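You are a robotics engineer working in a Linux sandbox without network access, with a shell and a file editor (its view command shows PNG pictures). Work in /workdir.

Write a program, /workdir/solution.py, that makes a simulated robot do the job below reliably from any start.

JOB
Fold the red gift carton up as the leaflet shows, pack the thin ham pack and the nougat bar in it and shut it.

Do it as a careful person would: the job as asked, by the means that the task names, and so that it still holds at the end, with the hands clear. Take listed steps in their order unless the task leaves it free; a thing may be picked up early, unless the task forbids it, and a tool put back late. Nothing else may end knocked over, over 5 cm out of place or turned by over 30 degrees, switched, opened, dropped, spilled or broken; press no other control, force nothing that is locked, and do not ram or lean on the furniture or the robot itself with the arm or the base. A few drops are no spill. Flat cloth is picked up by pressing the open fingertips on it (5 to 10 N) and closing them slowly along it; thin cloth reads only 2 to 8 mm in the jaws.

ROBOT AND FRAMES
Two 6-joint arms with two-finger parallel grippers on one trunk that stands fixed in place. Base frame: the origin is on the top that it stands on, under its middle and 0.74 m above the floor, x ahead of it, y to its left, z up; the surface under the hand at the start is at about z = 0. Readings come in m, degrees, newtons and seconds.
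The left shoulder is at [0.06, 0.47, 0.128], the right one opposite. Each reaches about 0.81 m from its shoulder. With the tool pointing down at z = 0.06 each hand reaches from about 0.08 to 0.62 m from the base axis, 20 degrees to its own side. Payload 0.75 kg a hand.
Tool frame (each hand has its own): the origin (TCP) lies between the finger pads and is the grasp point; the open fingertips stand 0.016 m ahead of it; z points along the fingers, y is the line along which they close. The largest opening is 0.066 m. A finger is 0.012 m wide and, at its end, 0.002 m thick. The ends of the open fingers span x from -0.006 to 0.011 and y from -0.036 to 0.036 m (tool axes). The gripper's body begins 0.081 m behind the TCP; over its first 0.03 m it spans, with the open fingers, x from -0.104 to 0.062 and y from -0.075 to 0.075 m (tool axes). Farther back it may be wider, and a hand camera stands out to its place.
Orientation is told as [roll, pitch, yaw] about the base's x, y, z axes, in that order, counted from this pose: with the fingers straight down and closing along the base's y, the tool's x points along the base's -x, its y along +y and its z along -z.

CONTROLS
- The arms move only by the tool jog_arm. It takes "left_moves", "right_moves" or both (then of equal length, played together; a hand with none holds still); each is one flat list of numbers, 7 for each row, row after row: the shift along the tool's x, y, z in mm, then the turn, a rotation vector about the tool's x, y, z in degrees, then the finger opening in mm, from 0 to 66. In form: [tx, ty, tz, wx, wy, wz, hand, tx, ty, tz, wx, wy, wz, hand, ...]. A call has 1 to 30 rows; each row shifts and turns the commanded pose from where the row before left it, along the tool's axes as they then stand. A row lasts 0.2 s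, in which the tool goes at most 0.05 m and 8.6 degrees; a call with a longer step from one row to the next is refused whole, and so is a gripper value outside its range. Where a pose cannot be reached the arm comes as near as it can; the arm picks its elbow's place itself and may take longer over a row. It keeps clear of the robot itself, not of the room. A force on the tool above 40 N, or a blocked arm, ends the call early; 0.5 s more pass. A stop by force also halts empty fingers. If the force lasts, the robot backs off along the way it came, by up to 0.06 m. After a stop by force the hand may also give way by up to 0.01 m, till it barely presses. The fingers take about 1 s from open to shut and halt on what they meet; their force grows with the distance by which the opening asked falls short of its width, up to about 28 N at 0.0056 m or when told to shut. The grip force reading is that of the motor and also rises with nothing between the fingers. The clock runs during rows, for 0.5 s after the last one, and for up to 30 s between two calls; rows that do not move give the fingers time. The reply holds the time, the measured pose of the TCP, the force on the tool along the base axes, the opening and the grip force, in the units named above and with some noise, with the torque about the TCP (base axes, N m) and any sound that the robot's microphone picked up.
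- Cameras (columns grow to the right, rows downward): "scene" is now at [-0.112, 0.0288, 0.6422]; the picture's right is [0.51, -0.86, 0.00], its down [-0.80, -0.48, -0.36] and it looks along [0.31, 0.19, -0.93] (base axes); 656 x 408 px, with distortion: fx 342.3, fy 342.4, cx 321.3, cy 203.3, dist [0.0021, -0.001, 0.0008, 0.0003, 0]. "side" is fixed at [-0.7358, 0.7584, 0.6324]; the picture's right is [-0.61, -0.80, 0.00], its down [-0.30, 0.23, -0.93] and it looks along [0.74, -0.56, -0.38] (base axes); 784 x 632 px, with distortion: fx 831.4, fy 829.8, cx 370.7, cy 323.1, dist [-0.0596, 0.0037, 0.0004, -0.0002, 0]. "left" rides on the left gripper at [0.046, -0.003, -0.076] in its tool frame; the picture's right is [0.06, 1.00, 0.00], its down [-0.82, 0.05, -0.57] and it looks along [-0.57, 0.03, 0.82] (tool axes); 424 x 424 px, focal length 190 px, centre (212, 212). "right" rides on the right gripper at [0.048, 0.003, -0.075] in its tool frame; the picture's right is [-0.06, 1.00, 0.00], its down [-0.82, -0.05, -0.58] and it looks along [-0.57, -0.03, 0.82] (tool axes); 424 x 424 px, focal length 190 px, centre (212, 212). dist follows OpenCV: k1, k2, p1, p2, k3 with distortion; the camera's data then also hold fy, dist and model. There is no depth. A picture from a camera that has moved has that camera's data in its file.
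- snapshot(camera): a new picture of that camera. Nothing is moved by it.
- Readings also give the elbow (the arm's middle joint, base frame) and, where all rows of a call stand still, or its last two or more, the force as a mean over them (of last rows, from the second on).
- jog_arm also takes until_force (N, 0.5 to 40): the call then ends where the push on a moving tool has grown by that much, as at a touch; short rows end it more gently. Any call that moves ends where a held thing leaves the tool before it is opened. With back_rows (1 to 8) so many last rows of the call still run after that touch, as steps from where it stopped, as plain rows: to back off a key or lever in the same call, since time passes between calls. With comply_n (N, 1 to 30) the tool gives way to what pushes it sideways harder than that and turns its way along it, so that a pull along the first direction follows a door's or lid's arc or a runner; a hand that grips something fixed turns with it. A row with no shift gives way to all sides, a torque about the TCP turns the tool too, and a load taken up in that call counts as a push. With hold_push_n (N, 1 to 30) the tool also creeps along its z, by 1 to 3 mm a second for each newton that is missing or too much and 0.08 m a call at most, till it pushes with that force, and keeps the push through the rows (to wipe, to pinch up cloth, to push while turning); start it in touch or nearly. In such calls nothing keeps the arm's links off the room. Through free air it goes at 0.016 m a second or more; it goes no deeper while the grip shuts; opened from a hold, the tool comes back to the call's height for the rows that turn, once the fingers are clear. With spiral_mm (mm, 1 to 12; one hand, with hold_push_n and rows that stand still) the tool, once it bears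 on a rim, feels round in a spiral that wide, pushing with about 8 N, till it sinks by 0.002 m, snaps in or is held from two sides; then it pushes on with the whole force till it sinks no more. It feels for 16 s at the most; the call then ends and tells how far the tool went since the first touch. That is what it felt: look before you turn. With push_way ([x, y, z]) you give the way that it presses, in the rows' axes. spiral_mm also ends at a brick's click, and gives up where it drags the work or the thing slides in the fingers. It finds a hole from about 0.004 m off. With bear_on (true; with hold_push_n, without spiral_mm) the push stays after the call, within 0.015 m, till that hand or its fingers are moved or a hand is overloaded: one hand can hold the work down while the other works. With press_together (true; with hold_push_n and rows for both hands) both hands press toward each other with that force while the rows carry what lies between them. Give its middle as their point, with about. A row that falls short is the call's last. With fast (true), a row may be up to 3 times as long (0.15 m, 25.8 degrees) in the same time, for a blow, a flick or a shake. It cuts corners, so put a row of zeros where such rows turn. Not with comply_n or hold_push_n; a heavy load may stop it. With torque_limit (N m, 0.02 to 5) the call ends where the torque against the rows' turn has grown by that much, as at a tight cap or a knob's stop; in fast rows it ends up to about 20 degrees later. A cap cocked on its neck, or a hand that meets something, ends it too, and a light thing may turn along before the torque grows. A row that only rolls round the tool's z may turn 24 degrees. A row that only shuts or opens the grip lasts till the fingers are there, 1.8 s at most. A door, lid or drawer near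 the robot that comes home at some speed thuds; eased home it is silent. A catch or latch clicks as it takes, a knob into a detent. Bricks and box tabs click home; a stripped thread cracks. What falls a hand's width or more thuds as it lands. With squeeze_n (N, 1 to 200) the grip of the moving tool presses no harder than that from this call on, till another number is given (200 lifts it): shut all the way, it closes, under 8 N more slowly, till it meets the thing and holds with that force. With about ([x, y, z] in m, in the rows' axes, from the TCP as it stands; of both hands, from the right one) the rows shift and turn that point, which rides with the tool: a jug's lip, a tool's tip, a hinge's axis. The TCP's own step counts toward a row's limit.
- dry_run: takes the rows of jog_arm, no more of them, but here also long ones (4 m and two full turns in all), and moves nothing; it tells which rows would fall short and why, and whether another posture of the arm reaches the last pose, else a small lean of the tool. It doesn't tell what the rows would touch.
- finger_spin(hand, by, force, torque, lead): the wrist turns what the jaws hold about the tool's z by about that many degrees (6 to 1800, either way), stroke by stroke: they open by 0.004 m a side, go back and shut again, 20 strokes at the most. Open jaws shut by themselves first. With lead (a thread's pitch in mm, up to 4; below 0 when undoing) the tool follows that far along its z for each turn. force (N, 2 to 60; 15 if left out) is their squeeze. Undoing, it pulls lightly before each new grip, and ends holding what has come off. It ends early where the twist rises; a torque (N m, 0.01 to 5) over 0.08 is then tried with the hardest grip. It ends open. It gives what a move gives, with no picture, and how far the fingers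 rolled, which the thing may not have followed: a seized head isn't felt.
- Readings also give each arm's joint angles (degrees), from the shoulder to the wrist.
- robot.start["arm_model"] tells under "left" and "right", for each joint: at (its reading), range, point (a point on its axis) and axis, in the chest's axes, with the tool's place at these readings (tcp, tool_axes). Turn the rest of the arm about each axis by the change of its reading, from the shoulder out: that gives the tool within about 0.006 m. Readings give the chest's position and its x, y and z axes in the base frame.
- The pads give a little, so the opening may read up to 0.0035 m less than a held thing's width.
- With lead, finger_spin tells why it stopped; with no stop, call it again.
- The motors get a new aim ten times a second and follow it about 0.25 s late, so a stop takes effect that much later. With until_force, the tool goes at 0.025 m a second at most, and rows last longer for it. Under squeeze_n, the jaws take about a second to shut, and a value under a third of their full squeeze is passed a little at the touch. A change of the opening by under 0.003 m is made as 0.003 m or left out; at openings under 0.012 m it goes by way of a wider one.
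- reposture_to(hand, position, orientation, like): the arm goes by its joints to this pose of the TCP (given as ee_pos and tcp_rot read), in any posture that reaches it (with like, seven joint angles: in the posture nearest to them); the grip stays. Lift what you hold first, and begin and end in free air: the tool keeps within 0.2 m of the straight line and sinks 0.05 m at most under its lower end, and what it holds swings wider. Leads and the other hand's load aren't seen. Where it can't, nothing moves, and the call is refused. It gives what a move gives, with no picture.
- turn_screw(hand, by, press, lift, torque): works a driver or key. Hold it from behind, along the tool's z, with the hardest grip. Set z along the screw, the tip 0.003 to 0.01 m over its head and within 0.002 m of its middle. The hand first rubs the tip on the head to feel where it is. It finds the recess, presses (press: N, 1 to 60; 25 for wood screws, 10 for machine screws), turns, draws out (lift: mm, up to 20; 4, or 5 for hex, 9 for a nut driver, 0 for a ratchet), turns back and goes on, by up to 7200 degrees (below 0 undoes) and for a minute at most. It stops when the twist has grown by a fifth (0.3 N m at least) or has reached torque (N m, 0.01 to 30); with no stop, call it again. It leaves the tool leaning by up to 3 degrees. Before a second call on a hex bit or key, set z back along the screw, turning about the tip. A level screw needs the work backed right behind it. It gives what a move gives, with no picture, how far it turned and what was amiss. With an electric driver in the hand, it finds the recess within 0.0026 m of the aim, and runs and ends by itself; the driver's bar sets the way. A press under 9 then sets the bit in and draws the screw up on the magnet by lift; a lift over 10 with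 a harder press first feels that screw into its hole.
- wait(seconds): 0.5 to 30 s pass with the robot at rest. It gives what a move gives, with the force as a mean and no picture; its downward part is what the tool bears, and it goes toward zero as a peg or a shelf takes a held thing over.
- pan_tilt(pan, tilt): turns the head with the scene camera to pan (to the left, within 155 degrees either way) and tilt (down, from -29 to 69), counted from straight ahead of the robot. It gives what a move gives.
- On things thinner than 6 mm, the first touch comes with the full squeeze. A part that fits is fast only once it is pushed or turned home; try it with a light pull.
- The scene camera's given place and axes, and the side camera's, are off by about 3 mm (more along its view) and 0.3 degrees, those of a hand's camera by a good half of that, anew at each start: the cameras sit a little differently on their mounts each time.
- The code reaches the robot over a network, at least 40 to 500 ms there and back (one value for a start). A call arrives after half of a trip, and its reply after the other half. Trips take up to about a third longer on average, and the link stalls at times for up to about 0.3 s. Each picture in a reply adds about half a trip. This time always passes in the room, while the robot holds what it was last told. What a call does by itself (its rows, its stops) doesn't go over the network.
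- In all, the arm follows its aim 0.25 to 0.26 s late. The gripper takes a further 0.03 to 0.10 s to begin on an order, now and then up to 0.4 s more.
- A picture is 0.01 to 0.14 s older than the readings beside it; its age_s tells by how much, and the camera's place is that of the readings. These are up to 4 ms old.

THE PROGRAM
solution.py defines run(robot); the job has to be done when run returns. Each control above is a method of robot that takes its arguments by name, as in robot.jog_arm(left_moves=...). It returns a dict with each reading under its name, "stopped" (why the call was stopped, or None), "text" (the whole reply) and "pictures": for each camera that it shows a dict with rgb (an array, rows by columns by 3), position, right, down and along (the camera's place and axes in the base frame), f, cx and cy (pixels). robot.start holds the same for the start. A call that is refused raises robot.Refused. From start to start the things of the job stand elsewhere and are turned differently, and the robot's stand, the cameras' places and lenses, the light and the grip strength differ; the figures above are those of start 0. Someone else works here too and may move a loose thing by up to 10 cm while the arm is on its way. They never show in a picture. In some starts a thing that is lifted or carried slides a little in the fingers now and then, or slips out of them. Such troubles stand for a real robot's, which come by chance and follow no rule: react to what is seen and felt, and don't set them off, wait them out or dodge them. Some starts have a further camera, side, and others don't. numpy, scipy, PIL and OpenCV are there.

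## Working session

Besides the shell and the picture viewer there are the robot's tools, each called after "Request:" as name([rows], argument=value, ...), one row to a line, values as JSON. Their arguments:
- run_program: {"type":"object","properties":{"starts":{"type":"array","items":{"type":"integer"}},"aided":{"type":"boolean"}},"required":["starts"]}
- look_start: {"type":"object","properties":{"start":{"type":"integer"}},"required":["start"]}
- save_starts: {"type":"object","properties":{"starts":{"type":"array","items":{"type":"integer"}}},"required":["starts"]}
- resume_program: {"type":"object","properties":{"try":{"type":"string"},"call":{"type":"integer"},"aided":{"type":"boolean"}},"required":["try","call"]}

Start 0 reads:
time_s: 0.0
left_ee_pos: [0.4079, 0.3333, 0.2352]
left_tcp_rot: [0.4, 1.0, -0.1]
left_wrist_force: [-0.1, -0.5, -0.4]
left_wrist_torque: [0.0, -0.01, 0.0]
left_gripper_width: 0.0661
left_gripper_force: 0.0
left_joint angles: [21.4, 3.5, 0.0, 84.4, 0.0, 93.2, 21.3]
left_elbow: [0.1329, 0.4422, 0.424]
right_ee_pos: [0.337, -0.1006, 0.245]
right_tcp_rot: [-1.0, 0.7, 0.3]
right_wrist_force: [-0.7, -0.4, 0.4]
right_wrist_torque: [0.0, -0.01, -0.01]
right_gripper_width: 0.0661
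right_gripper_force: 0.0
right_joint angles: [53.2, 23.3, 0.0, 54.3, 0.0, 103.6, 52.8]
right_elbow: [0.1641, -0.331, 0.3799]
chest position: [0.0, -0.0002, 0.1281]
chest axes: [[1.0, -0.0004, 0.0], [0.0004, 1.0, 0.0], [0.0, 0.0, 1.0]]
head pan, tilt: [30.9, 68.8]
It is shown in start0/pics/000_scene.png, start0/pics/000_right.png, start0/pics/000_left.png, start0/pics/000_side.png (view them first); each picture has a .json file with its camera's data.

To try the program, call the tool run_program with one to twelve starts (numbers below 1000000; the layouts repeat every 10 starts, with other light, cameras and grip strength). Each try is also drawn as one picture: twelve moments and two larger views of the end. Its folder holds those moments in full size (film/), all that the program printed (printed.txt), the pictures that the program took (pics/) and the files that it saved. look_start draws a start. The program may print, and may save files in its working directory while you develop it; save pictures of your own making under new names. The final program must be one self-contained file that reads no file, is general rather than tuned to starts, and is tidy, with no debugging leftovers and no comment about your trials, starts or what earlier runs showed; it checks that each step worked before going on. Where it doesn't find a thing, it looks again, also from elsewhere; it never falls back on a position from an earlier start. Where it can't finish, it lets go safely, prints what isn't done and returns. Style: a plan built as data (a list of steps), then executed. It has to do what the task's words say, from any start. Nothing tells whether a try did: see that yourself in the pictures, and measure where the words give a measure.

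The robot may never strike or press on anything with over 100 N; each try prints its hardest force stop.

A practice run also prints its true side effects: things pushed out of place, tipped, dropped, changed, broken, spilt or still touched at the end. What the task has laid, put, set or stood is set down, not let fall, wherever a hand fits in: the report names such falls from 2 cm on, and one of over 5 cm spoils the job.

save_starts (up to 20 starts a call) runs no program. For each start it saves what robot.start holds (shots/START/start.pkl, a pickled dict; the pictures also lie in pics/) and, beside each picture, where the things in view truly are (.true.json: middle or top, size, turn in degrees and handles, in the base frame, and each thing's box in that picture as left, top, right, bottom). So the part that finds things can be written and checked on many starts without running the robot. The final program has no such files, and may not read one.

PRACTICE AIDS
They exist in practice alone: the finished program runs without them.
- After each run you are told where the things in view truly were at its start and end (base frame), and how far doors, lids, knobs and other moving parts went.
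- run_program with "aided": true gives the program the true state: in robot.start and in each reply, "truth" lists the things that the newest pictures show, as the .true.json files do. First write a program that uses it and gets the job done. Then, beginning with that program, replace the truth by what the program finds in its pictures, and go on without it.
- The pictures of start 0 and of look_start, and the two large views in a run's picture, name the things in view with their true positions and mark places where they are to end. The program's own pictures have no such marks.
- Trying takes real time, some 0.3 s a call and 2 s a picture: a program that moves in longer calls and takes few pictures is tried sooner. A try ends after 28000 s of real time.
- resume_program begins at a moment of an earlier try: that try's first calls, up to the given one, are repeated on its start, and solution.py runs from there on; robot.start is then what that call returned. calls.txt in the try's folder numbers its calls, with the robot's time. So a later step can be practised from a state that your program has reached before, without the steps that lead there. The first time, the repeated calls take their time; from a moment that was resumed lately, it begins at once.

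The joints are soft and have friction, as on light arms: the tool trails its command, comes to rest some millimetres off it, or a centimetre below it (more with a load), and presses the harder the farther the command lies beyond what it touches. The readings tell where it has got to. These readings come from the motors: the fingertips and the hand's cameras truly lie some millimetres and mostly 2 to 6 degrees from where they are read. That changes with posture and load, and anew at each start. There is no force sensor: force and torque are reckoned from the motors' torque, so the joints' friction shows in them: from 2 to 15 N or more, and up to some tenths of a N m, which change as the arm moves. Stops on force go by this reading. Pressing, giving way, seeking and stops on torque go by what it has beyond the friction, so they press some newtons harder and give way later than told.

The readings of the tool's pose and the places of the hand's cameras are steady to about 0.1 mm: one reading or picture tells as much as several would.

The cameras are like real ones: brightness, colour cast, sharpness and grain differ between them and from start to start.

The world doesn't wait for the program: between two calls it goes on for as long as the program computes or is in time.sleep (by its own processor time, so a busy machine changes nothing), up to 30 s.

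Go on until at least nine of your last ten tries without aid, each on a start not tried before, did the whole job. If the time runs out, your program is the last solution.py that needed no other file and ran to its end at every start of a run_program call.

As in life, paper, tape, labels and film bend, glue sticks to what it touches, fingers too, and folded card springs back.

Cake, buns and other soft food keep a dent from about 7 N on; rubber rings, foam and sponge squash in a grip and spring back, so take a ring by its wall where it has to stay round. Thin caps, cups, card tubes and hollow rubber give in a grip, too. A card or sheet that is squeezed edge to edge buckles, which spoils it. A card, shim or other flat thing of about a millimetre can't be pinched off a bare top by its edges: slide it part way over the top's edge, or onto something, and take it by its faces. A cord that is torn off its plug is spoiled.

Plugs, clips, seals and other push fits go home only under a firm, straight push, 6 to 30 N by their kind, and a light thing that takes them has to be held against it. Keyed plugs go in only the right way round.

```bash
cd /workdir; ls -laR . | head -50; cat start0/pics/*.json; nproc; free -g; python3 -c "import cv2, scipy, numpy; print(cv2.__version__, scipy.__version__, numpy.__version__)"; pip list 2>/dev/null
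```

```text
.:
total 16
drwxr-xr-x  4 agent agent 4096 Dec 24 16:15 .
drwxr-xr-x 22 root  root  4096 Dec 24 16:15 ..
drwxr-xr-x  2 agent agent 4096 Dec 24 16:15 pics
drwxr-xr-x  3 agent agent 4096 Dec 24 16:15 start0

./pics:
total 8
drwxr-xr-x 2 agent agent 4096 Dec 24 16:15 .
drwxr-xr-x 4 agent agent 4096 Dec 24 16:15 ..

./start0:
total 12
drwxr-xr-x 3 agent agent 4096 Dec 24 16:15 .
drwxr-xr-x 4 agent agent 4096 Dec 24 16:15 ..
drwxr-xr-x 2 agent agent 4096 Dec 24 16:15 pics

./start0/pics:
total 1536
drwxr-xr-x 2 agent agent   4096 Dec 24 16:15 .
drwxr-xr-x 3 agent agent   4096 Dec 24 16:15 ..
-rw-r--r-- 1 agent agent    196 Jan  1  1970 000_left.json
-rw-r--r-- 1 agent agent 268355 Jan  1  1970 000_left.png
-rw-r--r-- 1 agent agent    201 Jan  1  1970 000_right.json
-rw-r--r-- 1 agent agent 219669 Jan  1  1970 000_right.png
-rw-r--r-- 1 agent agent    274 Jan  1  1970 000_scene.json
-rw-r--r-- 1 agent agent 384902 Jan  1  1970 000_scene.png
-rw-r--r-- 1 agent agent    278 Jan  1  1970 000_side.json
-rw-r--r-- 1 agent agent 669499 Jan  1  1970 000_side.png
{"position": [0.3625, 0.33, 0.3113], "right": [-0.0557, 0.9984, 0.0087], "down": [0.8276, 0.0413, 0.5599], "along": [0.5587, 0.0384, -0.8285], "f": 190.1, "cx": 212.0, "cy": 212.0, "age_s": 0.053}{"position": [0.2908, -0.0963, 0.3215], "right": [0.0564, 0.9983, -0.0175], "down": [0.8241, -0.0366, 0.5652], "along": [0.5636, -0.0463, -0.8247], "f": 190.1, "cx": 212.0, "cy": 212.0, "age_s": 0.049}{"position": [-0.112, 0.0288, 0.6422], "right": [0.5135, -0.8581, 0.0], "down": [-0.7998, -0.4786, -0.3624], "along": [0.3109, 0.1861, -0.932], "f": 342.3, "cx": 321.3, "cy": 203.3, "fy": 342.4, "dist": [0.0021, -0.001, 0.0008, 0.0003, 0], "model": "radial", "age_s": 0.047}{"position": [-0.7358, 0.7584, 0.6324], "right": [-0.6061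, -0.7954, 0.0], "down": [-0.2984, 0.2274, -0.927], "along": [0.7373, -0.5618, -0.3751], "f": 831.4, "cx": 370.7, "cy": 323.1, "fy": 829.8, "dist": [-0.0596, 0.0037, 0.0004, -0.0002, 0], "model": "radial", "age_s": 0.048}2
               total        used        free      shared  buff/cache   available
Mem:               3           0           3           0           0           3
Swap:              0           0           0
4.12.0 1.16.1 2.3.5
```

View /workdir/start0/pics/000_scene.png

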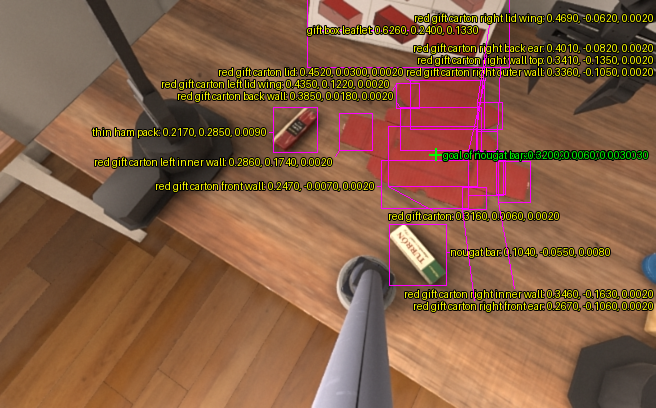

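View /workdir/start0/pics/000_side.png

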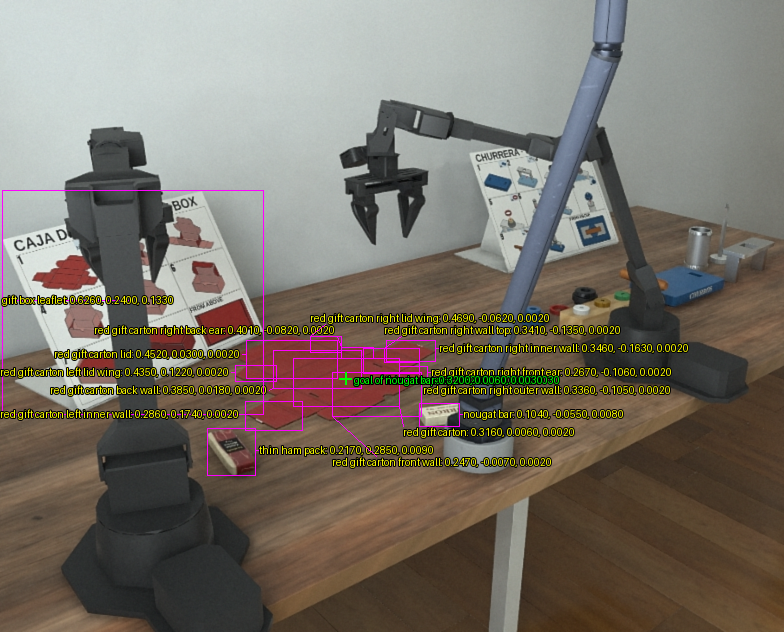

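View /workdir/start0/pics/000_left.png

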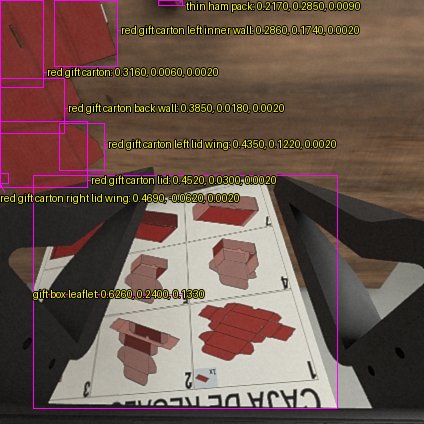

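View /workdir/start0/pics/000_right.png

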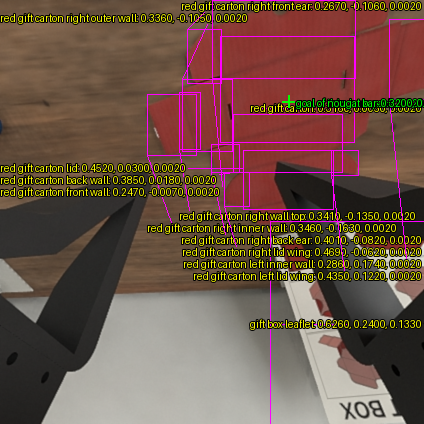

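Request:
save_starts(starts=[0,1,2,3,4,5,6,7,8,9,10,11,12,13,14,15,16,17,18,19])

```text
shots/0: start.pkl, pics/000_scene.true.json, pics/000_right.true.json, pics/000_left.true.json, pics/000_side.true.json
shots/1: start.pkl, pics/000_scene.true.json, pics/000_right.true.json, pics/000_left.true.json, pics/000_side.true.json
shots/2: start.pkl, pics/000_scene.true.json, pics/000_right.true.json, pics/000_left.true.json, pics/000_side.true.json
shots/3: start.pkl, pics/000_scene.true.json, pics/000_right.true.json, pics/000_left.true.json, pics/000_side.true.json
shots/4: start.pkl, pics/000_scene.true.json, pics/000_right.true.json, pics/000_left.true.json, pics/000_side.true.json
shots/5: start.pkl, pics/000_scene.true.json, pics/000_right.true.json, pics/000_left.true.json, pics/000_side.true.json
shots/6: start.pkl, pics/000_scene.true.json, pics/000_right.true.json, pics/000_left.true.json, pics/000_side.true.json
shots/7: start.pkl, pics/000_scene.true.json, pics/000_right.true.json, pics/000_left.true.json, pics/000_side.true.json
shots/8: start.pkl, pics/000_scene.true.json, pics/000_right.true.json, pics/000_left.true.json, pics/000_side.true.json
shots/9: start.pkl, pics/000_scene.true.json, pics/000_right.true.json, pics/000_left.true.json, pics/000_side.true.json
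shots/10: start.pkl, pics/000_scene.true.json, pics/000_right.true.json, pics/000_left.true.json, pics/000_side.true.json
shots/11: start.pkl, pics/000_scene.true.json, pics/000_right.true.json, pics/000_left.true.json, pics/000_side.true.json
shots/12: start.pkl, pics/000_scene.true.json, pics/000_right.true.json, pics/000_left.true.json, pics/000_side.true.json
shots/13: start.pkl, pics/000_scene.true.json, pics/000_right.true.json, pics/000_left.true.json, pics/000_side.true.json
shots/14: start.pkl, pics/000_scene.true.json, pics/000_right.true.json, pics/000_left.true.json, pics/000_side.true.json
shots/15: start.pkl, pics/000_scene.true.json, pics/000_right.true.json, pics/000_left.true.json, pics/000_side.true.json
shots/16: start.pkl, pics/000_scene.true.json, pics/000_right.true.json, pics/000_left.true.json, pics/000_side.true.json
shots/17: start.pkl, pics/000_scene.true.json, pics/000_right.true.json, pics/000_left.true.json, pics/000_side.true.json
shots/18: start.pkl, pics/000_scene.true.json, pics/000_right.true.json, pics/000_left.true.json, pics/000_side.true.json
shots/19: start.pkl, pics/000_scene.true.json, pics/000_right.true.json, pics/000_left.true.json, pics/000_side.true.json
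```

```bash
cd /workdir; ls -R shots/0; cat shots/0/pics/000_scene.true.json; echo; python3 -c "
import pickle
s=pickle.load(open('shots/0/start.pkl','rb'))
for k,v in s.items():
    if k=='pictures':
        for c,p in v.items(): print(c,{a:(b.shape if hasattr(b,'shape') and a=='rgb' else b) for a,b in p.items()})
    else: print(k,repr(v))
"
```

```text
shots/0:
pics
start.pkl

shots/0/pics:
000_left.json
000_left.png
000_left.true.json
000_right.json
000_right.png
000_right.true.json
000_scene.json
000_scene.png
000_scene.true.json
000_side.json
000_side.png
000_side.true.json
{"time_s": 0.0, "things": [{"name": "red gift carton", "centre": [0.316, 0.006, 0.002], "size": [0.171, 0.087, 0.003], "yaw": -80.0, "tilt": 0, "foot_top_z": [0.0, 0.003], "box": [388, 126, 477, 186]}, {"name": "thin ham pack", "centre": [0.217, 0.285, 0.009], "size": [0.11, 0.038, 0.017], "yaw": -9.0, "tilt": 0, "foot_top_z": [0.0, 0.017], "box": [273, 107, 317, 152]}, {"name": "red gift carton inside", "top": [0.32, 0.006, 0.003], "size": [0.127, 0.06], "yaw": -80.0}, {"name": "nougat bar", "centre": [0.104, -0.055, 0.008], "size": [0.115, 0.034, 0.016], "yaw": 67.0, "tilt": 0, "foot_top_z": [0.0, 0.016], "box": [389, 224, 446, 285]}, {"name": "red gift carton right outer wall", "centre": [0.336, -0.105, 0.002], "moves": "turns", "axis": [-0.98, -0.18, 0.0], "pivot": [0.331, -0.079, 0.002], "now": -0.0, "shut_open": [90.0, 0.0], "box": [468, 151, 503, 195]}, {"name": "red gift carton right wall top", "centre": [0.341, -0.135, 0.002], "moves": "turns", "axis": [-0.98, -0.18, 0.0], "pivot": [0.341, -0.131, 0.002], "now": -0.0, "shut_open": [90.0, 0.0], "box": [496, 160, 505, 194]}, {"name": "red gift carton right inner wall", "centre": [0.346, -0.163, 0.002], "handles": [[0.35, -0.181, 0.002]],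 "moves": "turns", "axis": [-0.98, -0.18, 0.0], "pivot": [0.342, -0.138, 0.002], "now": -0.0, "shut_open": [90.0, 0.0], "box": [498, 161, 530, 202]}, {"name": "red gift carton right back ear", "centre": [0.401, -0.082, 0.002], "handles": [[0.4, -0.095, 0.002]], "moves": "turns", "axis": [-0.98, -0.18, 0.0], "pivot": [0.4, -0.063, 0.002], "now": 0.0, "shut_open": [90.0, 0.0], "box": [476, 131, 497, 154]}, {"name": "red gift carton right front ear", "centre": [0.267, -0.106, 0.002], "handles": [[0.272, -0.118, 0.002]], "moves": "turns", "axis": [-0.98, -0.18, 0.0], "pivot": [0.261, -0.088, 0.002], "now": -0.0, "shut_open": [90.0, 0.0], "box": [462, 187, 486, 209]}, {"name": "red gift carton back wall", "centre": [0.385, 0.018, 0.002], "moves": "turns", "axis": [0.18, -0.98, 0.0], "pivot": [0.359, 0.013, 0.002], "now": -0.0, "shut_open": [90.0, 0.0], "box": [400, 107, 481, 150]}, {"name": "red gift carton front wall", "centre": [0.247, -0.007, 0.002], "moves": "turns", "axis": [-0.18, 0.98, 0.0], "pivot": [0.273, -0.002, 0.002], "now": 0.0, "shut_open": [90.0, 0.0], "box": [381, 160, 468, 208]}, {"name": "gift box leaflet", "centre": [0.626, 0.24, 0.133], "size": [0.42, 0.193, 0.265], "yaw": -75.0, "tilt": 0, "foot_top_z": [0.0, 0.265], "box": [307, -7, 509, 67]}, {"name": "red gift carton right lid wing", "centre": [0.469, -0.062, 0.002], "handles": [[0.48, -0.077, 0.002]], "moves": "turns", "axis": [-0.98, -0.18, 0.0], "pivot": [0.464, -0.043, 0.002], "now": 0.0, "shut_open": [90.0, 0.0], "box": [477, 102, 502, 129]}, {"name": "red gift carton lid", "centre": [0.452, 0.03, 0.002], "moves": "turns", "axis": [0.18, -0.98, 0.0], "pivot": [0.411, 0.023, 0.002], "now": -0.0, "shut_open": [90.0, 0.0], "box": [410, 80, 484, 129]}, {"name": "red gift carton left inner wall", "centre":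 [0.286, 0.174, 0.002], "handles": [[0.282, 0.192, 0.002]], "moves": "turns", "axis": [0.98, 0.18, 0.0], "pivot": [0.29, 0.149, 0.002], "now": -0.0, "shut_open": [90.0, 0.0], "box": [339, 113, 372, 150]}, {"name": "red gift carton left lid wing", "centre": [0.435, 0.122, 0.002], "handles": [[0.441, 0.14, 0.002]], "moves": "turns", "axis": [0.98, 0.18, 0.0], "pivot": [0.437, 0.103, 0.002], "now": 0.0, "shut_open": [90.0, 0.0], "box": [396, 83, 419, 108]}]}
stopped None
text 'time_s: 0.0\nleft_ee_pos: [0.4079, 0.3333, 0.2352]\nleft_tcp_rot: [0.4, 1.0, -0.1]\nleft_wrist_force: [-0.1, -0.5, -0.4]\nleft_wrist_torque: [0.0, -0.01, 0.0]\nleft_gripper_width: 0.0661\nleft_gripper_force: 0.0\nleft_joint angles: [21.4, 3.5, 0.0, 84.4, 0.0, 93.2, 21.3]\nleft_elbow: [0.1329, 0.4422, 0.424]\nright_ee_pos: [0.337, -0.1006, 0.245]\nright_tcp_rot: [-1.0, 0.7, 0.3]\nright_wrist_force: [-0.7, -0.4, 0.4]\nright_wrist_torque: [0.0, -0.01, -0.01]\nright_gripper_width: 0.0661\nright_gripper_force: 0.0\nright_joint angles: [53.2, 23.3, 0.0, 54.3, 0.0, 103.6, 52.8]\nright_elbow: [0.1641, -0.331, 0.3799]\nchest position: [0.0, -0.0002, 0.1281]\nchest axes: [[1.0, -0.0004, 0.0], [0.0004, 1.0, 0.0], [0.0, 0.0, 1.0]]\nhead pan, tilt: [30.9, 68.8]'
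time_s 0.0
left_ee_pos [0.4079, 0.3333, 0.2352]
left_tcp_rot [0.4, 1.0, -0.1]
left_wrist_force [-0.1, -0.5, -0.4]
left_wrist_torque [0.0, -0.01, 0.0]
left_gripper_width 0.0661
left_gripper_force 0.0
left_joint angles [21.4, 3.5, 0.0, 84.4, 0.0, 93.2, 21.3]
left_elbow [0.1329, 0.4422, 0.424]
right_ee_pos [0.337, -0.1006, 0.245]
right_tcp_rot [-1.0, 0.7, 0.3]
right_wrist_force [-0.7, -0.4, 0.4]
right_wrist_torque [0.0, -0.01, -0.01]
right_gripper_width 0.0661
right_gripper_force 0.0
right_joint angles [53.2, 23.3, 0.0, 54.3, 0.0, 103.6, 52.8]
right_elbow [0.1641, -0.331, 0.3799]
chest position [0.0, -0.0002, 0.1281]
chest axes [[1.0, -0.0004, 0.0], [0.0004, 1.0, 0.0], [0.0, 0.0, 1.0]]
head pan, tilt [30.9, 68.8]
scene {'position': array([-0.112 ,  0.0288,  0.6422]), 'right': array([ 0.5135, -0.8581,  0.    ]), 'down': array([-0.7998, -0.4786, -0.3624]), 'along': array([ 0.3109,  0.1861, -0.932 ]), 'f': 342.3, 'cx': 321.3, 'cy': 203.3, 'fy': 342.4, 'dist': array([ 0.0021, -0.001 ,  0.0008,  0.0003,  0.    ]), 'model': 'radial', 'age_s': 0.047, 'rgb': (408, 656, 3)}
right {'position': array([ 0.2908, -0.0963,  0.3215]), 'right': array([ 0.0564,  0.9983, -0.0175]), 'down': array([ 0.8241, -0.0366,  0.5652]), 'along': array([ 0.5636, -0.0463, -0.8247]), 'f': 190.1, 'cx': 212.0, 'cy': 212.0, 'age_s': 0.049, 'rgb': (424, 424, 3)}
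left {'position': array([0.3625, 0.33  , 0.3113]), 'right': array([-0.0557,  0.9984,  0.0087]), 'down': array([0.8276, 0.0413, 0.5599]), 'along': array([ 0.5587,  0.0384, -0.8285]), 'f': 190.1, 'cx': 212.0, 'cy': 212.0, 'age_s': 0.053, 'rgb': (424, 424, 3)}
side {'position': array([-0.7358,  0.7584,  0.6324]), 'right': array([-0.6061, -0.7954,  0.    ]), 'down': array([-0.2984,  0.2274, -0.927 ]), 'along': array([ 0.7373, -0.5618, -0.3751]), 'f': 831.4, 'cx': 370.7, 'cy': 323.1, 'fy': 829.8, 'dist': array([-0.0596,  0.0037,  0.0004, -0.0002,  0.    ]), 'model': 'radial', 'age_s': 0.048, 'rgb': (632, 784, 3)}
arm_model {'left': {'at': [21.4, 3.5, 0.0, 84.44, 0.03, 93.23, 21.27], 'range': [[-175.0, 175.0], [-104.0, 70.0], [0.0, 0.0], [2.0, 178.0], [-175.0, 175.0], [-105.0, 126.0], [-175.0, 175.0]], 'point': [[0.06, 0.47, -0.048], [0.06, 0.47, 0.0], [0.06, 0.47, 0.0], [0.1324, 0.4416, 0.2958], [0.3185, 0.3687, 0.3031], [0.4115, 0.3322, 0.3067], [0.4095, 0.3329, 0.2019]], 'axis': [[0.0, 0.0, -1.0], [0.3649, 0.931, 0.0], [0.0, 0.0, 0.0], [0.3649, 0.931, 0.0], [-0.9304, 0.3647, -0.0361], [0.3649, 0.931, -0.0006], [0.0191, -0.0069, 0.9998]], 'slides': [False, False, False, False, False, False, False], 'tcp': [0.4078, 0.3336, 0.107], 'tool_axes': [[-0.9998, 0.0015, 0.0183], [0.0016, 1.0, 0.0068], [-0.0183, 0.0069, -0.9998]]}, 'right': {'at': [53.15, 23.27, 0.0, 54.33, -0.01, 103.64, 52.76], 'range': [[-175.0, 175.0], [-104.0, 70.0], [0.0, 0.0], [2.0, 178.0], [-175.0, 175.0], [-105.0, 126.0], [-175.0, 175.0]], 'point': [[0.06, -0.47, -0.048], [0.06, -0.47, 0.0], [0.06, -0.47, 0.0], [0.1639, -0.3314, 0.2521], [0.281, -0.1751, 0.295], [0.3396, -0.0969, 0.3165], [0.3383, -0.0987, 0.2118]], 'axis': [[0.0, 0.0, 1.0], [-0.8002, 0.5997, 0.0], [0.0, 0.0, 0.0], [-0.8002, 0.5997, 0.0], [0.5857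, 0.7816, 0.2148], [-0.8002, 0.5997, -0.0002], [-0.0128, -0.0175, -0.9998]], 'slides': [False, False, False, False, False, False, False], 'tcp': [0.3371, -0.1004, 0.1168], 'tool_axes': [[-0.9999, -0.0059, 0.0121], [-0.0061, 0.9998, -0.0174], [-0.012, -0.0175, -0.9998]]}}
```

```bash
cd /workdir; cat > mont.py <<'E'
import cv2,sys,numpy as np
def mont(files,out,cols=3,scale=1.0,labels=True):
    ims=[cv2.imread(f) for f in files]
    ims=[cv2.resize(i,None,fx=scale,fy=scale,interpolation=cv2.INTER_CUBIC if scale>1 else cv2.INTER_AREA) for i in ims]
    h=max(i.shape[0] for i in ims); w=max(i.shape[1] for i in ims)
    rows=(len(ims)+cols-1)//cols
    M=np.zeros((rows*h,cols*w,3),np.uint8)
    for k,i in enumerate(ims):
        if labels: cv2.putText(i,'/'.join(files[k].split('/')[-3:]).replace('pics/','').replace('.png',''),(4,14),0,0.45,(0,255,255),1)
        M[k//cols*h:k//cols*h+i.shape[0],k%cols*w:k%cols*w+i.shape[1]]=i
    cv2.imwrite(out,M)
if __name__=='__main__':
    mont(sys.argv[4:],sys.argv[1],int(sys.argv[2]),float(sys.argv[3]))
E
mkdir -p v; python3 mont.py v/a.png 3 1 shots/{0..9}/pics/000_scene.png;  python3 mont.py v/b.png 4 0.6 shots/{0..19}/pics/000_side.png
python3 - <<'E'
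import json,pickle
for s in range(20):
    d={}
    for c in ['scene','left','right','side']:
        for t in json.load(open(f'shots/{s}/pics/000_{c}.true.json'))['things']: d[t['name']]=t
    st=pickle.load(open(f'shots/{s}/start.pkl','rb'))
    print(s,list(st['pictures']),st['head pan, tilt'],st['left_ee_pos'],st['right_ee_pos'],st['chest position'])
    for n in d:
        if 'size' in d[n] : print('   ',n,d[n].get('centre',d[n].get('top')),d[n]['size'],d[n].get('yaw'))
E
```

```text
0 ['scene', 'right', 'left', 'side'] [30.9, 68.8] [0.4079, 0.3333, 0.2352] [0.337, -0.1006, 0.245] [0.0, -0.0002, 0.1281]
    red gift carton [0.316, 0.006, 0.002] [0.171, 0.087, 0.003] -80.0
    thin ham pack [0.217, 0.285, 0.009] [0.11, 0.038, 0.017] -9.0
    red gift carton inside [0.32, 0.006, 0.003] [0.127, 0.06] -80.0
    nougat bar [0.104, -0.055, 0.008] [0.115, 0.034, 0.016] 67.0
    gift box leaflet [0.626, 0.24, 0.133] [0.42, 0.193, 0.265] -75.0
1 ['scene', 'right', 'left', 'side'] [1.7, 65.1] [0.2577, 0.362, 0.3086] [0.2865, 0.0076, 0.2031] [0.0002, -0.0001, 0.1281]
    red gift carton [0.255, 0.159, 0.002] [0.171, 0.087, 0.003] -147.0
    thin ham pack [0.17, 0.354, 0.009] [0.11, 0.038, 0.017] -167.0
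    red gift carton inside [0.257, 0.156, 0.003] [0.127, 0.06] -147.0
    nougat bar [0.089, -0.177, 0.008] [0.115, 0.034, 0.016] 37.0
2 ['scene', 'right', 'left', 'side'] [26.0, 67.4] [0.3595, 0.424, 0.2907] [0.2869, 0.0084, 0.2025] [0.0, -0.0001, 0.128]
    red gift carton [0.17, 0.224, 0.002] [0.171, 0.087, 0.003] -43.0
    thin ham pack [0.202, 0.451, 0.009] [0.11, 0.038, 0.017] 166.0
    red gift carton inside [0.173, 0.227, 0.003] [0.127, 0.06] -43.0
    nougat bar [0.043, -0.119, 0.008] [0.115, 0.034, 0.016] -24.0
    gift box leaflet [0.611, 0.295, 0.133] [0.42, 0.193, 0.265] -78.0
3 ['scene', 'right', 'left', 'side'] [22.4, 60.5] [0.2937, 0.3605, 0.2598] [0.3946, -0.4696, 0.2022] [-0.0, -0.0001, 0.1283]
    red gift carton [0.29, 0.275, 0.002] [0.171, 0.087, 0.003] -149.0
    thin ham pack [0.204, 0.503, 0.009] [0.11, 0.038, 0.017] -162.0
    red gift carton inside [0.292, 0.271, 0.003] [0.127, 0.06] -149.0
    nougat bar [0.098, -0.103, 0.008] [0.115, 0.034, 0.016] 176.0
    barrel lid [0.31, -0.405, 0.014] [0.06, 0.06, 0.028] -90.0
    sealing ring [0.31, -0.49, 0.005] [0.044, 0.044, 0.009] -90.0
    nozzle holder [0.312, -0.572, 0.016] [0.054, 0.054, 0.031] -80.0
    round nozzle [0.215, -0.437, 0.029] [0.032, 0.032, 0.047] -90.0
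    star nozzle [0.215, -0.502, 0.029] [0.032, 0.032, 0.047] -90.0
    nozzle block [0.215, -0.532, 0.027] [0.255, 0.056, 0.054] -90.0
    flat nozzle [0.215, -0.567, 0.029] [0.032, 0.032, 0.047] -90.0
4 ['scene', 'right', 'left', 'side'] [23.5, 64.6] [0.2784, 0.346, 0.3281] [0.3946, -0.4704, 0.2019] [-0.0, -0.0, 0.1279]
    red gift carton [0.231, 0.181, 0.002] [0.171, 0.087, 0.003] 82.0
    thin ham pack [0.265, 0.525, 0.009] [0.11, 0.038, 0.017] -87.0
    red gift carton inside [0.227, 0.181, 0.003] [0.127, 0.06] 82.0
    nougat bar [0.285, -0.136, 0.008] [0.115, 0.034, 0.016] -24.0
    sealing ring [0.31, -0.49, 0.005] [0.044, 0.044, 0.009] -90.0
    barrel lid [0.31, -0.405, 0.014] [0.06, 0.06, 0.028] -90.0
    nozzle holder [0.312, -0.572, 0.016] [0.054, 0.054, 0.031] -80.0
    round nozzle [0.215, -0.437, 0.029] [0.032, 0.032, 0.047] -90.0
    star nozzle [0.215, -0.502, 0.029] [0.032, 0.032, 0.047] -90.0
    nozzle block [0.215, -0.532, 0.027] [0.255, 0.056, 0.054] -90.0
    flat nozzle [0.215, -0.567, 0.029] [0.032, 0.032, 0.047] -90.0
5 ['scene', 'right', 'left', 'side'] [-2.6, 67.0] [0.3136, 0.3131, 0.2972] [0.3506, -0.0282, 0.2026] [0.0002, -0.0001, 0.1279]
    red gift carton [0.352, 0.146, 0.002] [0.171, 0.087, 0.003] -37.0
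    thin ham pack [0.128, 0.218, 0.009] [0.11, 0.038, 0.017] 68.0
    red gift carton inside [0.355, 0.149, 0.003] [0.127, 0.06] -37.0
    nougat bar [0.291, -0.198, 0.008] [0.115, 0.034, 0.016] 113.0
6 ['scene', 'right', 'left', 'side'] [19.7, 66.7] [0.3297, 0.4727, 0.2488] [0.3949, -0.4687, 0.2021] [-0.0, -0.0, 0.1282]
    red gift carton [0.283, 0.251, 0.002] [0.171, 0.087, 0.003] -109.0
    thin ham pack [0.203, 0.546, 0.009] [0.11, 0.038, 0.017] -33.0
    red gift carton inside [0.287, 0.249, 0.003] [0.127, 0.06] -109.0
    nougat bar [0.314, -0.084, 0.008] [0.115, 0.034, 0.016] -78.0
    nozzle holder [0.312, -0.522, 0.016] [0.054, 0.054, 0.031] -80.0
    sealing ring [0.31, -0.44, 0.005] [0.044, 0.044, 0.009] -90.0
    barrel lid [0.31, -0.355, 0.014] [0.06, 0.06, 0.028] -90.0
    star nozzle [0.215, -0.452, 0.029] [0.032, 0.032, 0.047] -90.0
    flat nozzle [0.215, -0.517, 0.029] [0.032, 0.032, 0.047] -90.0
    nozzle block [0.215, -0.482, 0.027] [0.255, 0.056, 0.054] -90.0
    round nozzle [0.215, -0.387, 0.029] [0.032, 0.032, 0.047] -90.0
7 ['scene', 'right', 'left', 'side'] [23.1, 63.5] [0.3223, 0.3738, 0.3256] [0.2871, 0.0003, 0.2031] [0.0, -0.0002, 0.128]
    red gift carton [0.333, 0.192, 0.002] [0.171, 0.087, 0.003] -67.0
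    thin ham pack [0.123, 0.2, 0.009] [0.11, 0.038, 0.017] -159.0
    red gift carton inside [0.336, 0.194, 0.003] [0.127, 0.06] -67.0
    nougat bar [0.215, -0.08, 0.008] [0.115, 0.034, 0.016] 19.0
8 ['scene', 'right', 'left', 'side'] [27.2, 67.4] [0.3287, 0.3978, 0.2872] [0.2863, 0.0094, 0.2028] [-0.0, 0.0001, 0.1281]
    red gift carton [0.207, 0.173, 0.002] [0.171, 0.087, 0.003] -80.0
    thin ham pack [0.275, 0.417, 0.009] [0.11, 0.038, 0.017] -148.0
    red gift carton inside [0.211, 0.174, 0.003] [0.127, 0.06] -80.0
    nougat bar [0.198, -0.099, 0.008] [0.115, 0.034, 0.016] 151.0
9 ['scene', 'right', 'left', 'side'] [15.8, 54.5] [0.2902, 0.3595, 0.2736] [0.3947, -0.4706, 0.202] [-0.0001, -0.0001, 0.1279]
    red gift carton [0.306, 0.181, 0.002] [0.171, 0.087, 0.003] 121.0
    thin ham pack [0.32, 0.498, 0.009] [0.11, 0.038, 0.017] 95.0
    red gift carton inside [0.302, 0.179, 0.003] [0.127, 0.06] 121.0
    nougat bar [0.31, -0.115, 0.008] [0.115, 0.034, 0.016] -114.0
    sealing ring [0.31, -0.49, 0.005] [0.044, 0.044, 0.009] -90.0
    barrel lid [0.31, -0.405, 0.014] [0.06, 0.06, 0.028] -90.0
    nozzle holder [0.312, -0.572, 0.016] [0.054, 0.054, 0.031] -80.0
    star nozzle [0.215, -0.502, 0.029] [0.032, 0.032, 0.047] -90.0
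    round nozzle [0.215, -0.437, 0.029] [0.032, 0.032, 0.047] -90.0
    nozzle block [0.215, -0.532, 0.027] [0.255, 0.056, 0.054] -90.0
    flat nozzle [0.215, -0.567, 0.029] [0.032, 0.032, 0.047] -90.0
10 ['scene', 'right', 'left', 'side'] [30.7, 68.8] [0.3525, 0.2242, 0.2055] [0.2845, -0.032, 0.2031] [0.0001, 0.0001, 0.128]
    red gift carton [0.316, 0.006, 0.002] [0.171, 0.087, 0.003] -80.0
    thin ham pack [0.217, 0.285, 0.009] [0.11, 0.038, 0.017] -9.0
    red gift carton inside [0.32, 0.006, 0.003] [0.127, 0.06] -80.0
    nougat bar [0.104, -0.055, 0.008] [0.115, 0.034, 0.016] 67.0
11 ['scene', 'right', 'left', 'side'] [-4.4, 61.5] [0.3926, 0.4298, 0.2657] [0.2868, 0.0044, 0.2028] [-0.0, 0.0001, 0.128]
    red gift carton [0.255, 0.159, 0.002] [0.171, 0.087, 0.003] -147.0
    thin ham pack [0.17, 0.354, 0.009] [0.11, 0.038, 0.017] -167.0
    red gift carton inside [0.257, 0.156, 0.003] [0.127, 0.06] -147.0
    nougat bar [0.089, -0.177, 0.008] [0.115, 0.034, 0.016] 37.0
    gift box leaflet [0.6, 0.301, 0.133] [0.42, 0.193, 0.265] -77.0
12 ['scene', 'right', 'left', 'side'] [12.6, 68.8] [0.3026, 0.3269, 0.2931] [0.3945, -0.4698, 0.2019] [-0.0, -0.0001, 0.128]
    red gift carton [0.17, 0.224, 0.002] [0.171, 0.087, 0.003] -43.0
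    thin ham pack [0.202, 0.451, 0.009] [0.11, 0.038, 0.017] 166.0
    red gift carton inside [0.173, 0.227, 0.003] [0.127, 0.06] -43.0
    nougat bar [0.043, -0.119, 0.008] [0.115, 0.034, 0.016] -24.0
    barrel lid [0.31, -0.405, 0.014] [0.06, 0.06, 0.028] -90.0
    sealing ring [0.31, -0.49, 0.005] [0.044, 0.044, 0.009] -90.0
    nozzle holder [0.312, -0.572, 0.016] [0.054, 0.054, 0.031] -80.0
    round nozzle [0.215, -0.437, 0.029] [0.032, 0.032, 0.047] -90.0
    star nozzle [0.215, -0.502, 0.029] [0.032, 0.032, 0.047] -90.0
    nozzle block [0.215, -0.532, 0.027] [0.255, 0.056, 0.054] -90.0
    flat nozzle [0.215, -0.567, 0.029] [0.032, 0.032, 0.047] -90.0
13 ['scene', 'right', 'left', 'side'] [39.6, 65.2] [0.3343, 0.3591, 0.3024] [0.3944, -0.4698, 0.2022] [0.0001, 0.0001, 0.1281]
    red gift carton [0.29, 0.275, 0.002] [0.171, 0.087, 0.003] -149.0
    thin ham pack [0.204, 0.503, 0.009] [0.11, 0.038, 0.017] -162.0
    red gift carton inside [0.292, 0.271, 0.003] [0.127, 0.06] -149.0
    nougat bar [0.098, -0.103, 0.008] [0.115, 0.034, 0.016] 176.0
    barrel lid [0.31, -0.405, 0.014] [0.06, 0.06, 0.028] -90.0
    sealing ring [0.31, -0.49, 0.005] [0.044, 0.044, 0.009] -90.0
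    nozzle holder [0.312, -0.572, 0.016] [0.054, 0.054, 0.031] -80.0
    round nozzle [0.215, -0.437, 0.029] [0.032, 0.032, 0.047] -90.0
    star nozzle [0.215, -0.502, 0.029] [0.032, 0.032, 0.047] -90.0
    nozzle block [0.215, -0.532, 0.027] [0.255, 0.056, 0.054] -90.0
    flat nozzle [0.215, -0.567, 0.029] [0.032, 0.032, 0.047] -90.0
14 ['scene', 'right', 'left', 'side'] [21.3, 67.2] [0.2779, 0.4134, 0.3171] [0.3946, -0.4704, 0.2017] [-0.0001, 0.0, 0.128]
    red gift carton [0.231, 0.181, 0.002] [0.171, 0.087, 0.003] 82.0
    thin ham pack [0.265, 0.525, 0.009] [0.11, 0.038, 0.017] -87.0
    red gift carton inside [0.227, 0.181, 0.003] [0.127, 0.06] 82.0
    nougat bar [0.285, -0.136, 0.008] [0.115, 0.034, 0.016] -24.0
    sealing ring [0.31, -0.49, 0.005] [0.044, 0.044, 0.009] -90.0
    barrel lid [0.31, -0.405, 0.014] [0.06, 0.06, 0.028] -90.0
    nozzle holder [0.312, -0.572, 0.016] [0.054, 0.054, 0.031] -80.0
    round nozzle [0.215, -0.437, 0.029] [0.032, 0.032, 0.047] -90.0
    star nozzle [0.215, -0.502, 0.029] [0.032, 0.032, 0.047] -90.0
    nozzle block [0.215, -0.532, 0.027] [0.255, 0.056, 0.054] -90.0
    flat nozzle [0.215, -0.567, 0.029] [0.032, 0.032, 0.047] -90.0
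15 ['scene', 'right', 'left', 'side'] [6.5, 60.6] [0.2893, 0.2049, 0.2792] [0.3445, -0.0694, 0.2032] [-0.0001, 0.0001, 0.1278]
    red gift carton [0.352, 0.146, 0.002] [0.171, 0.087, 0.003] -37.0
    thin ham pack [0.128, 0.218, 0.009] [0.11, 0.038, 0.017] 68.0
    red gift carton inside [0.355, 0.149, 0.003] [0.127, 0.06] -37.0
    nougat bar [0.291, -0.198, 0.008] [0.115, 0.034, 0.016] 113.0
16 ['scene', 'right', 'left', 'side'] [17.9, 62.0] [0.2944, 0.3789, 0.3041] [0.3948, -0.4687, 0.2022] [0.0001, -0.0001, 0.128]
    red gift carton [0.283, 0.251, 0.002] [0.171, 0.087, 0.003] -109.0
    thin ham pack [0.203, 0.546, 0.009] [0.11, 0.038, 0.017] -33.0
    red gift carton inside [0.287, 0.249, 0.003] [0.127, 0.06] -109.0
    nougat bar [0.314, -0.084, 0.008] [0.115, 0.034, 0.016] -78.0
    nozzle holder [0.312, -0.522, 0.016] [0.054, 0.054, 0.031] -80.0
    sealing ring [0.31, -0.44, 0.005] [0.044, 0.044, 0.009] -90.0
    barrel lid [0.31, -0.355, 0.014] [0.06, 0.06, 0.028] -90.0
    star nozzle [0.215, -0.452, 0.029] [0.032, 0.032, 0.047] -90.0
    flat nozzle [0.215, -0.517, 0.029] [0.032, 0.032, 0.047] -90.0
    nozzle block [0.215, -0.482, 0.027] [0.255, 0.056, 0.054] -90.0
    round nozzle [0.215, -0.387, 0.029] [0.032, 0.032, 0.047] -90.0
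17 ['scene', 'right', 'left', 'side'] [7.4, 57.9] [0.305, 0.3787, 0.2673] [0.2869, -0.0011, 0.203] [0.0, 0.0, 0.128]
    red gift carton [0.333, 0.192, 0.002] [0.171, 0.087, 0.003] -67.0
    thin ham pack [0.123, 0.2, 0.009] [0.11, 0.038, 0.017] -159.0
    red gift carton inside [0.336, 0.194, 0.003] [0.127, 0.06] -67.0
    nougat bar [0.215, -0.08, 0.008] [0.115, 0.034, 0.016] 19.0
18 ['scene', 'right', 'left', 'side'] [10.2, 65.8] [0.3478, 0.4626, 0.2433] [0.3946, -0.4695, 0.2022] [0.0, -0.0002, 0.1279]
    red gift carton [0.207, 0.173, 0.002] [0.171, 0.087, 0.003] -80.0
    thin ham pack [0.275, 0.418, 0.009] [0.11, 0.038, 0.017] -148.0
    red gift carton inside [0.211, 0.174, 0.003] [0.127, 0.06] -80.0
    nougat bar [0.198, -0.099, 0.008] [0.115, 0.034, 0.016] 151.0
    barrel lid [0.31, -0.505, 0.014] [0.06, 0.06, 0.028] -90.0
    sealing ring [0.31, -0.59, 0.005] [0.044, 0.044, 0.009] -90.0
    round nozzle [0.215, -0.537, 0.029] [0.032, 0.032, 0.047] -90.0
    star nozzle [0.215, -0.602, 0.029] [0.032, 0.032, 0.047] -90.0
    nozzle holder [0.312, -0.672, 0.016] [0.054, 0.054, 0.031] -80.0
    nozzle block [0.215, -0.632, 0.027] [0.255, 0.056, 0.054] -90.0
    flat nozzle [0.215, -0.667, 0.029] [0.032, 0.032, 0.047] -90.0
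19 ['scene', 'right', 'left', 'side'] [11.5, 53.5] [0.2744, 0.3869, 0.3171] [0.3948, -0.4706, 0.2022] [0.0, -0.0001, 0.1279]
    red gift carton [0.306, 0.181, 0.002] [0.171, 0.087, 0.003] 121.0
    thin ham pack [0.32, 0.498, 0.009] [0.11, 0.038, 0.017] 95.0
    red gift carton inside [0.302, 0.179, 0.003] [0.127, 0.06] 121.0
    nougat bar [0.31, -0.115, 0.008] [0.115, 0.034, 0.016] -114.0
    sealing ring [0.31, -0.49, 0.005] [0.044, 0.044, 0.009] -90.0
    barrel lid [0.31, -0.405, 0.014] [0.06, 0.06, 0.028] -90.0
    nozzle holder [0.312, -0.572, 0.016] [0.054, 0.054, 0.031] -80.0
    star nozzle [0.215, -0.502, 0.029] [0.032, 0.032, 0.047] -90.0
    round nozzle [0.215, -0.437, 0.029] [0.032, 0.032, 0.047] -90.0
    nozzle block [0.215, -0.532, 0.027] [0.255, 0.056, 0.054] -90.0
    flat nozzle [0.215, -0.567, 0.029] [0.032, 0.032, 0.047] -90.0
```

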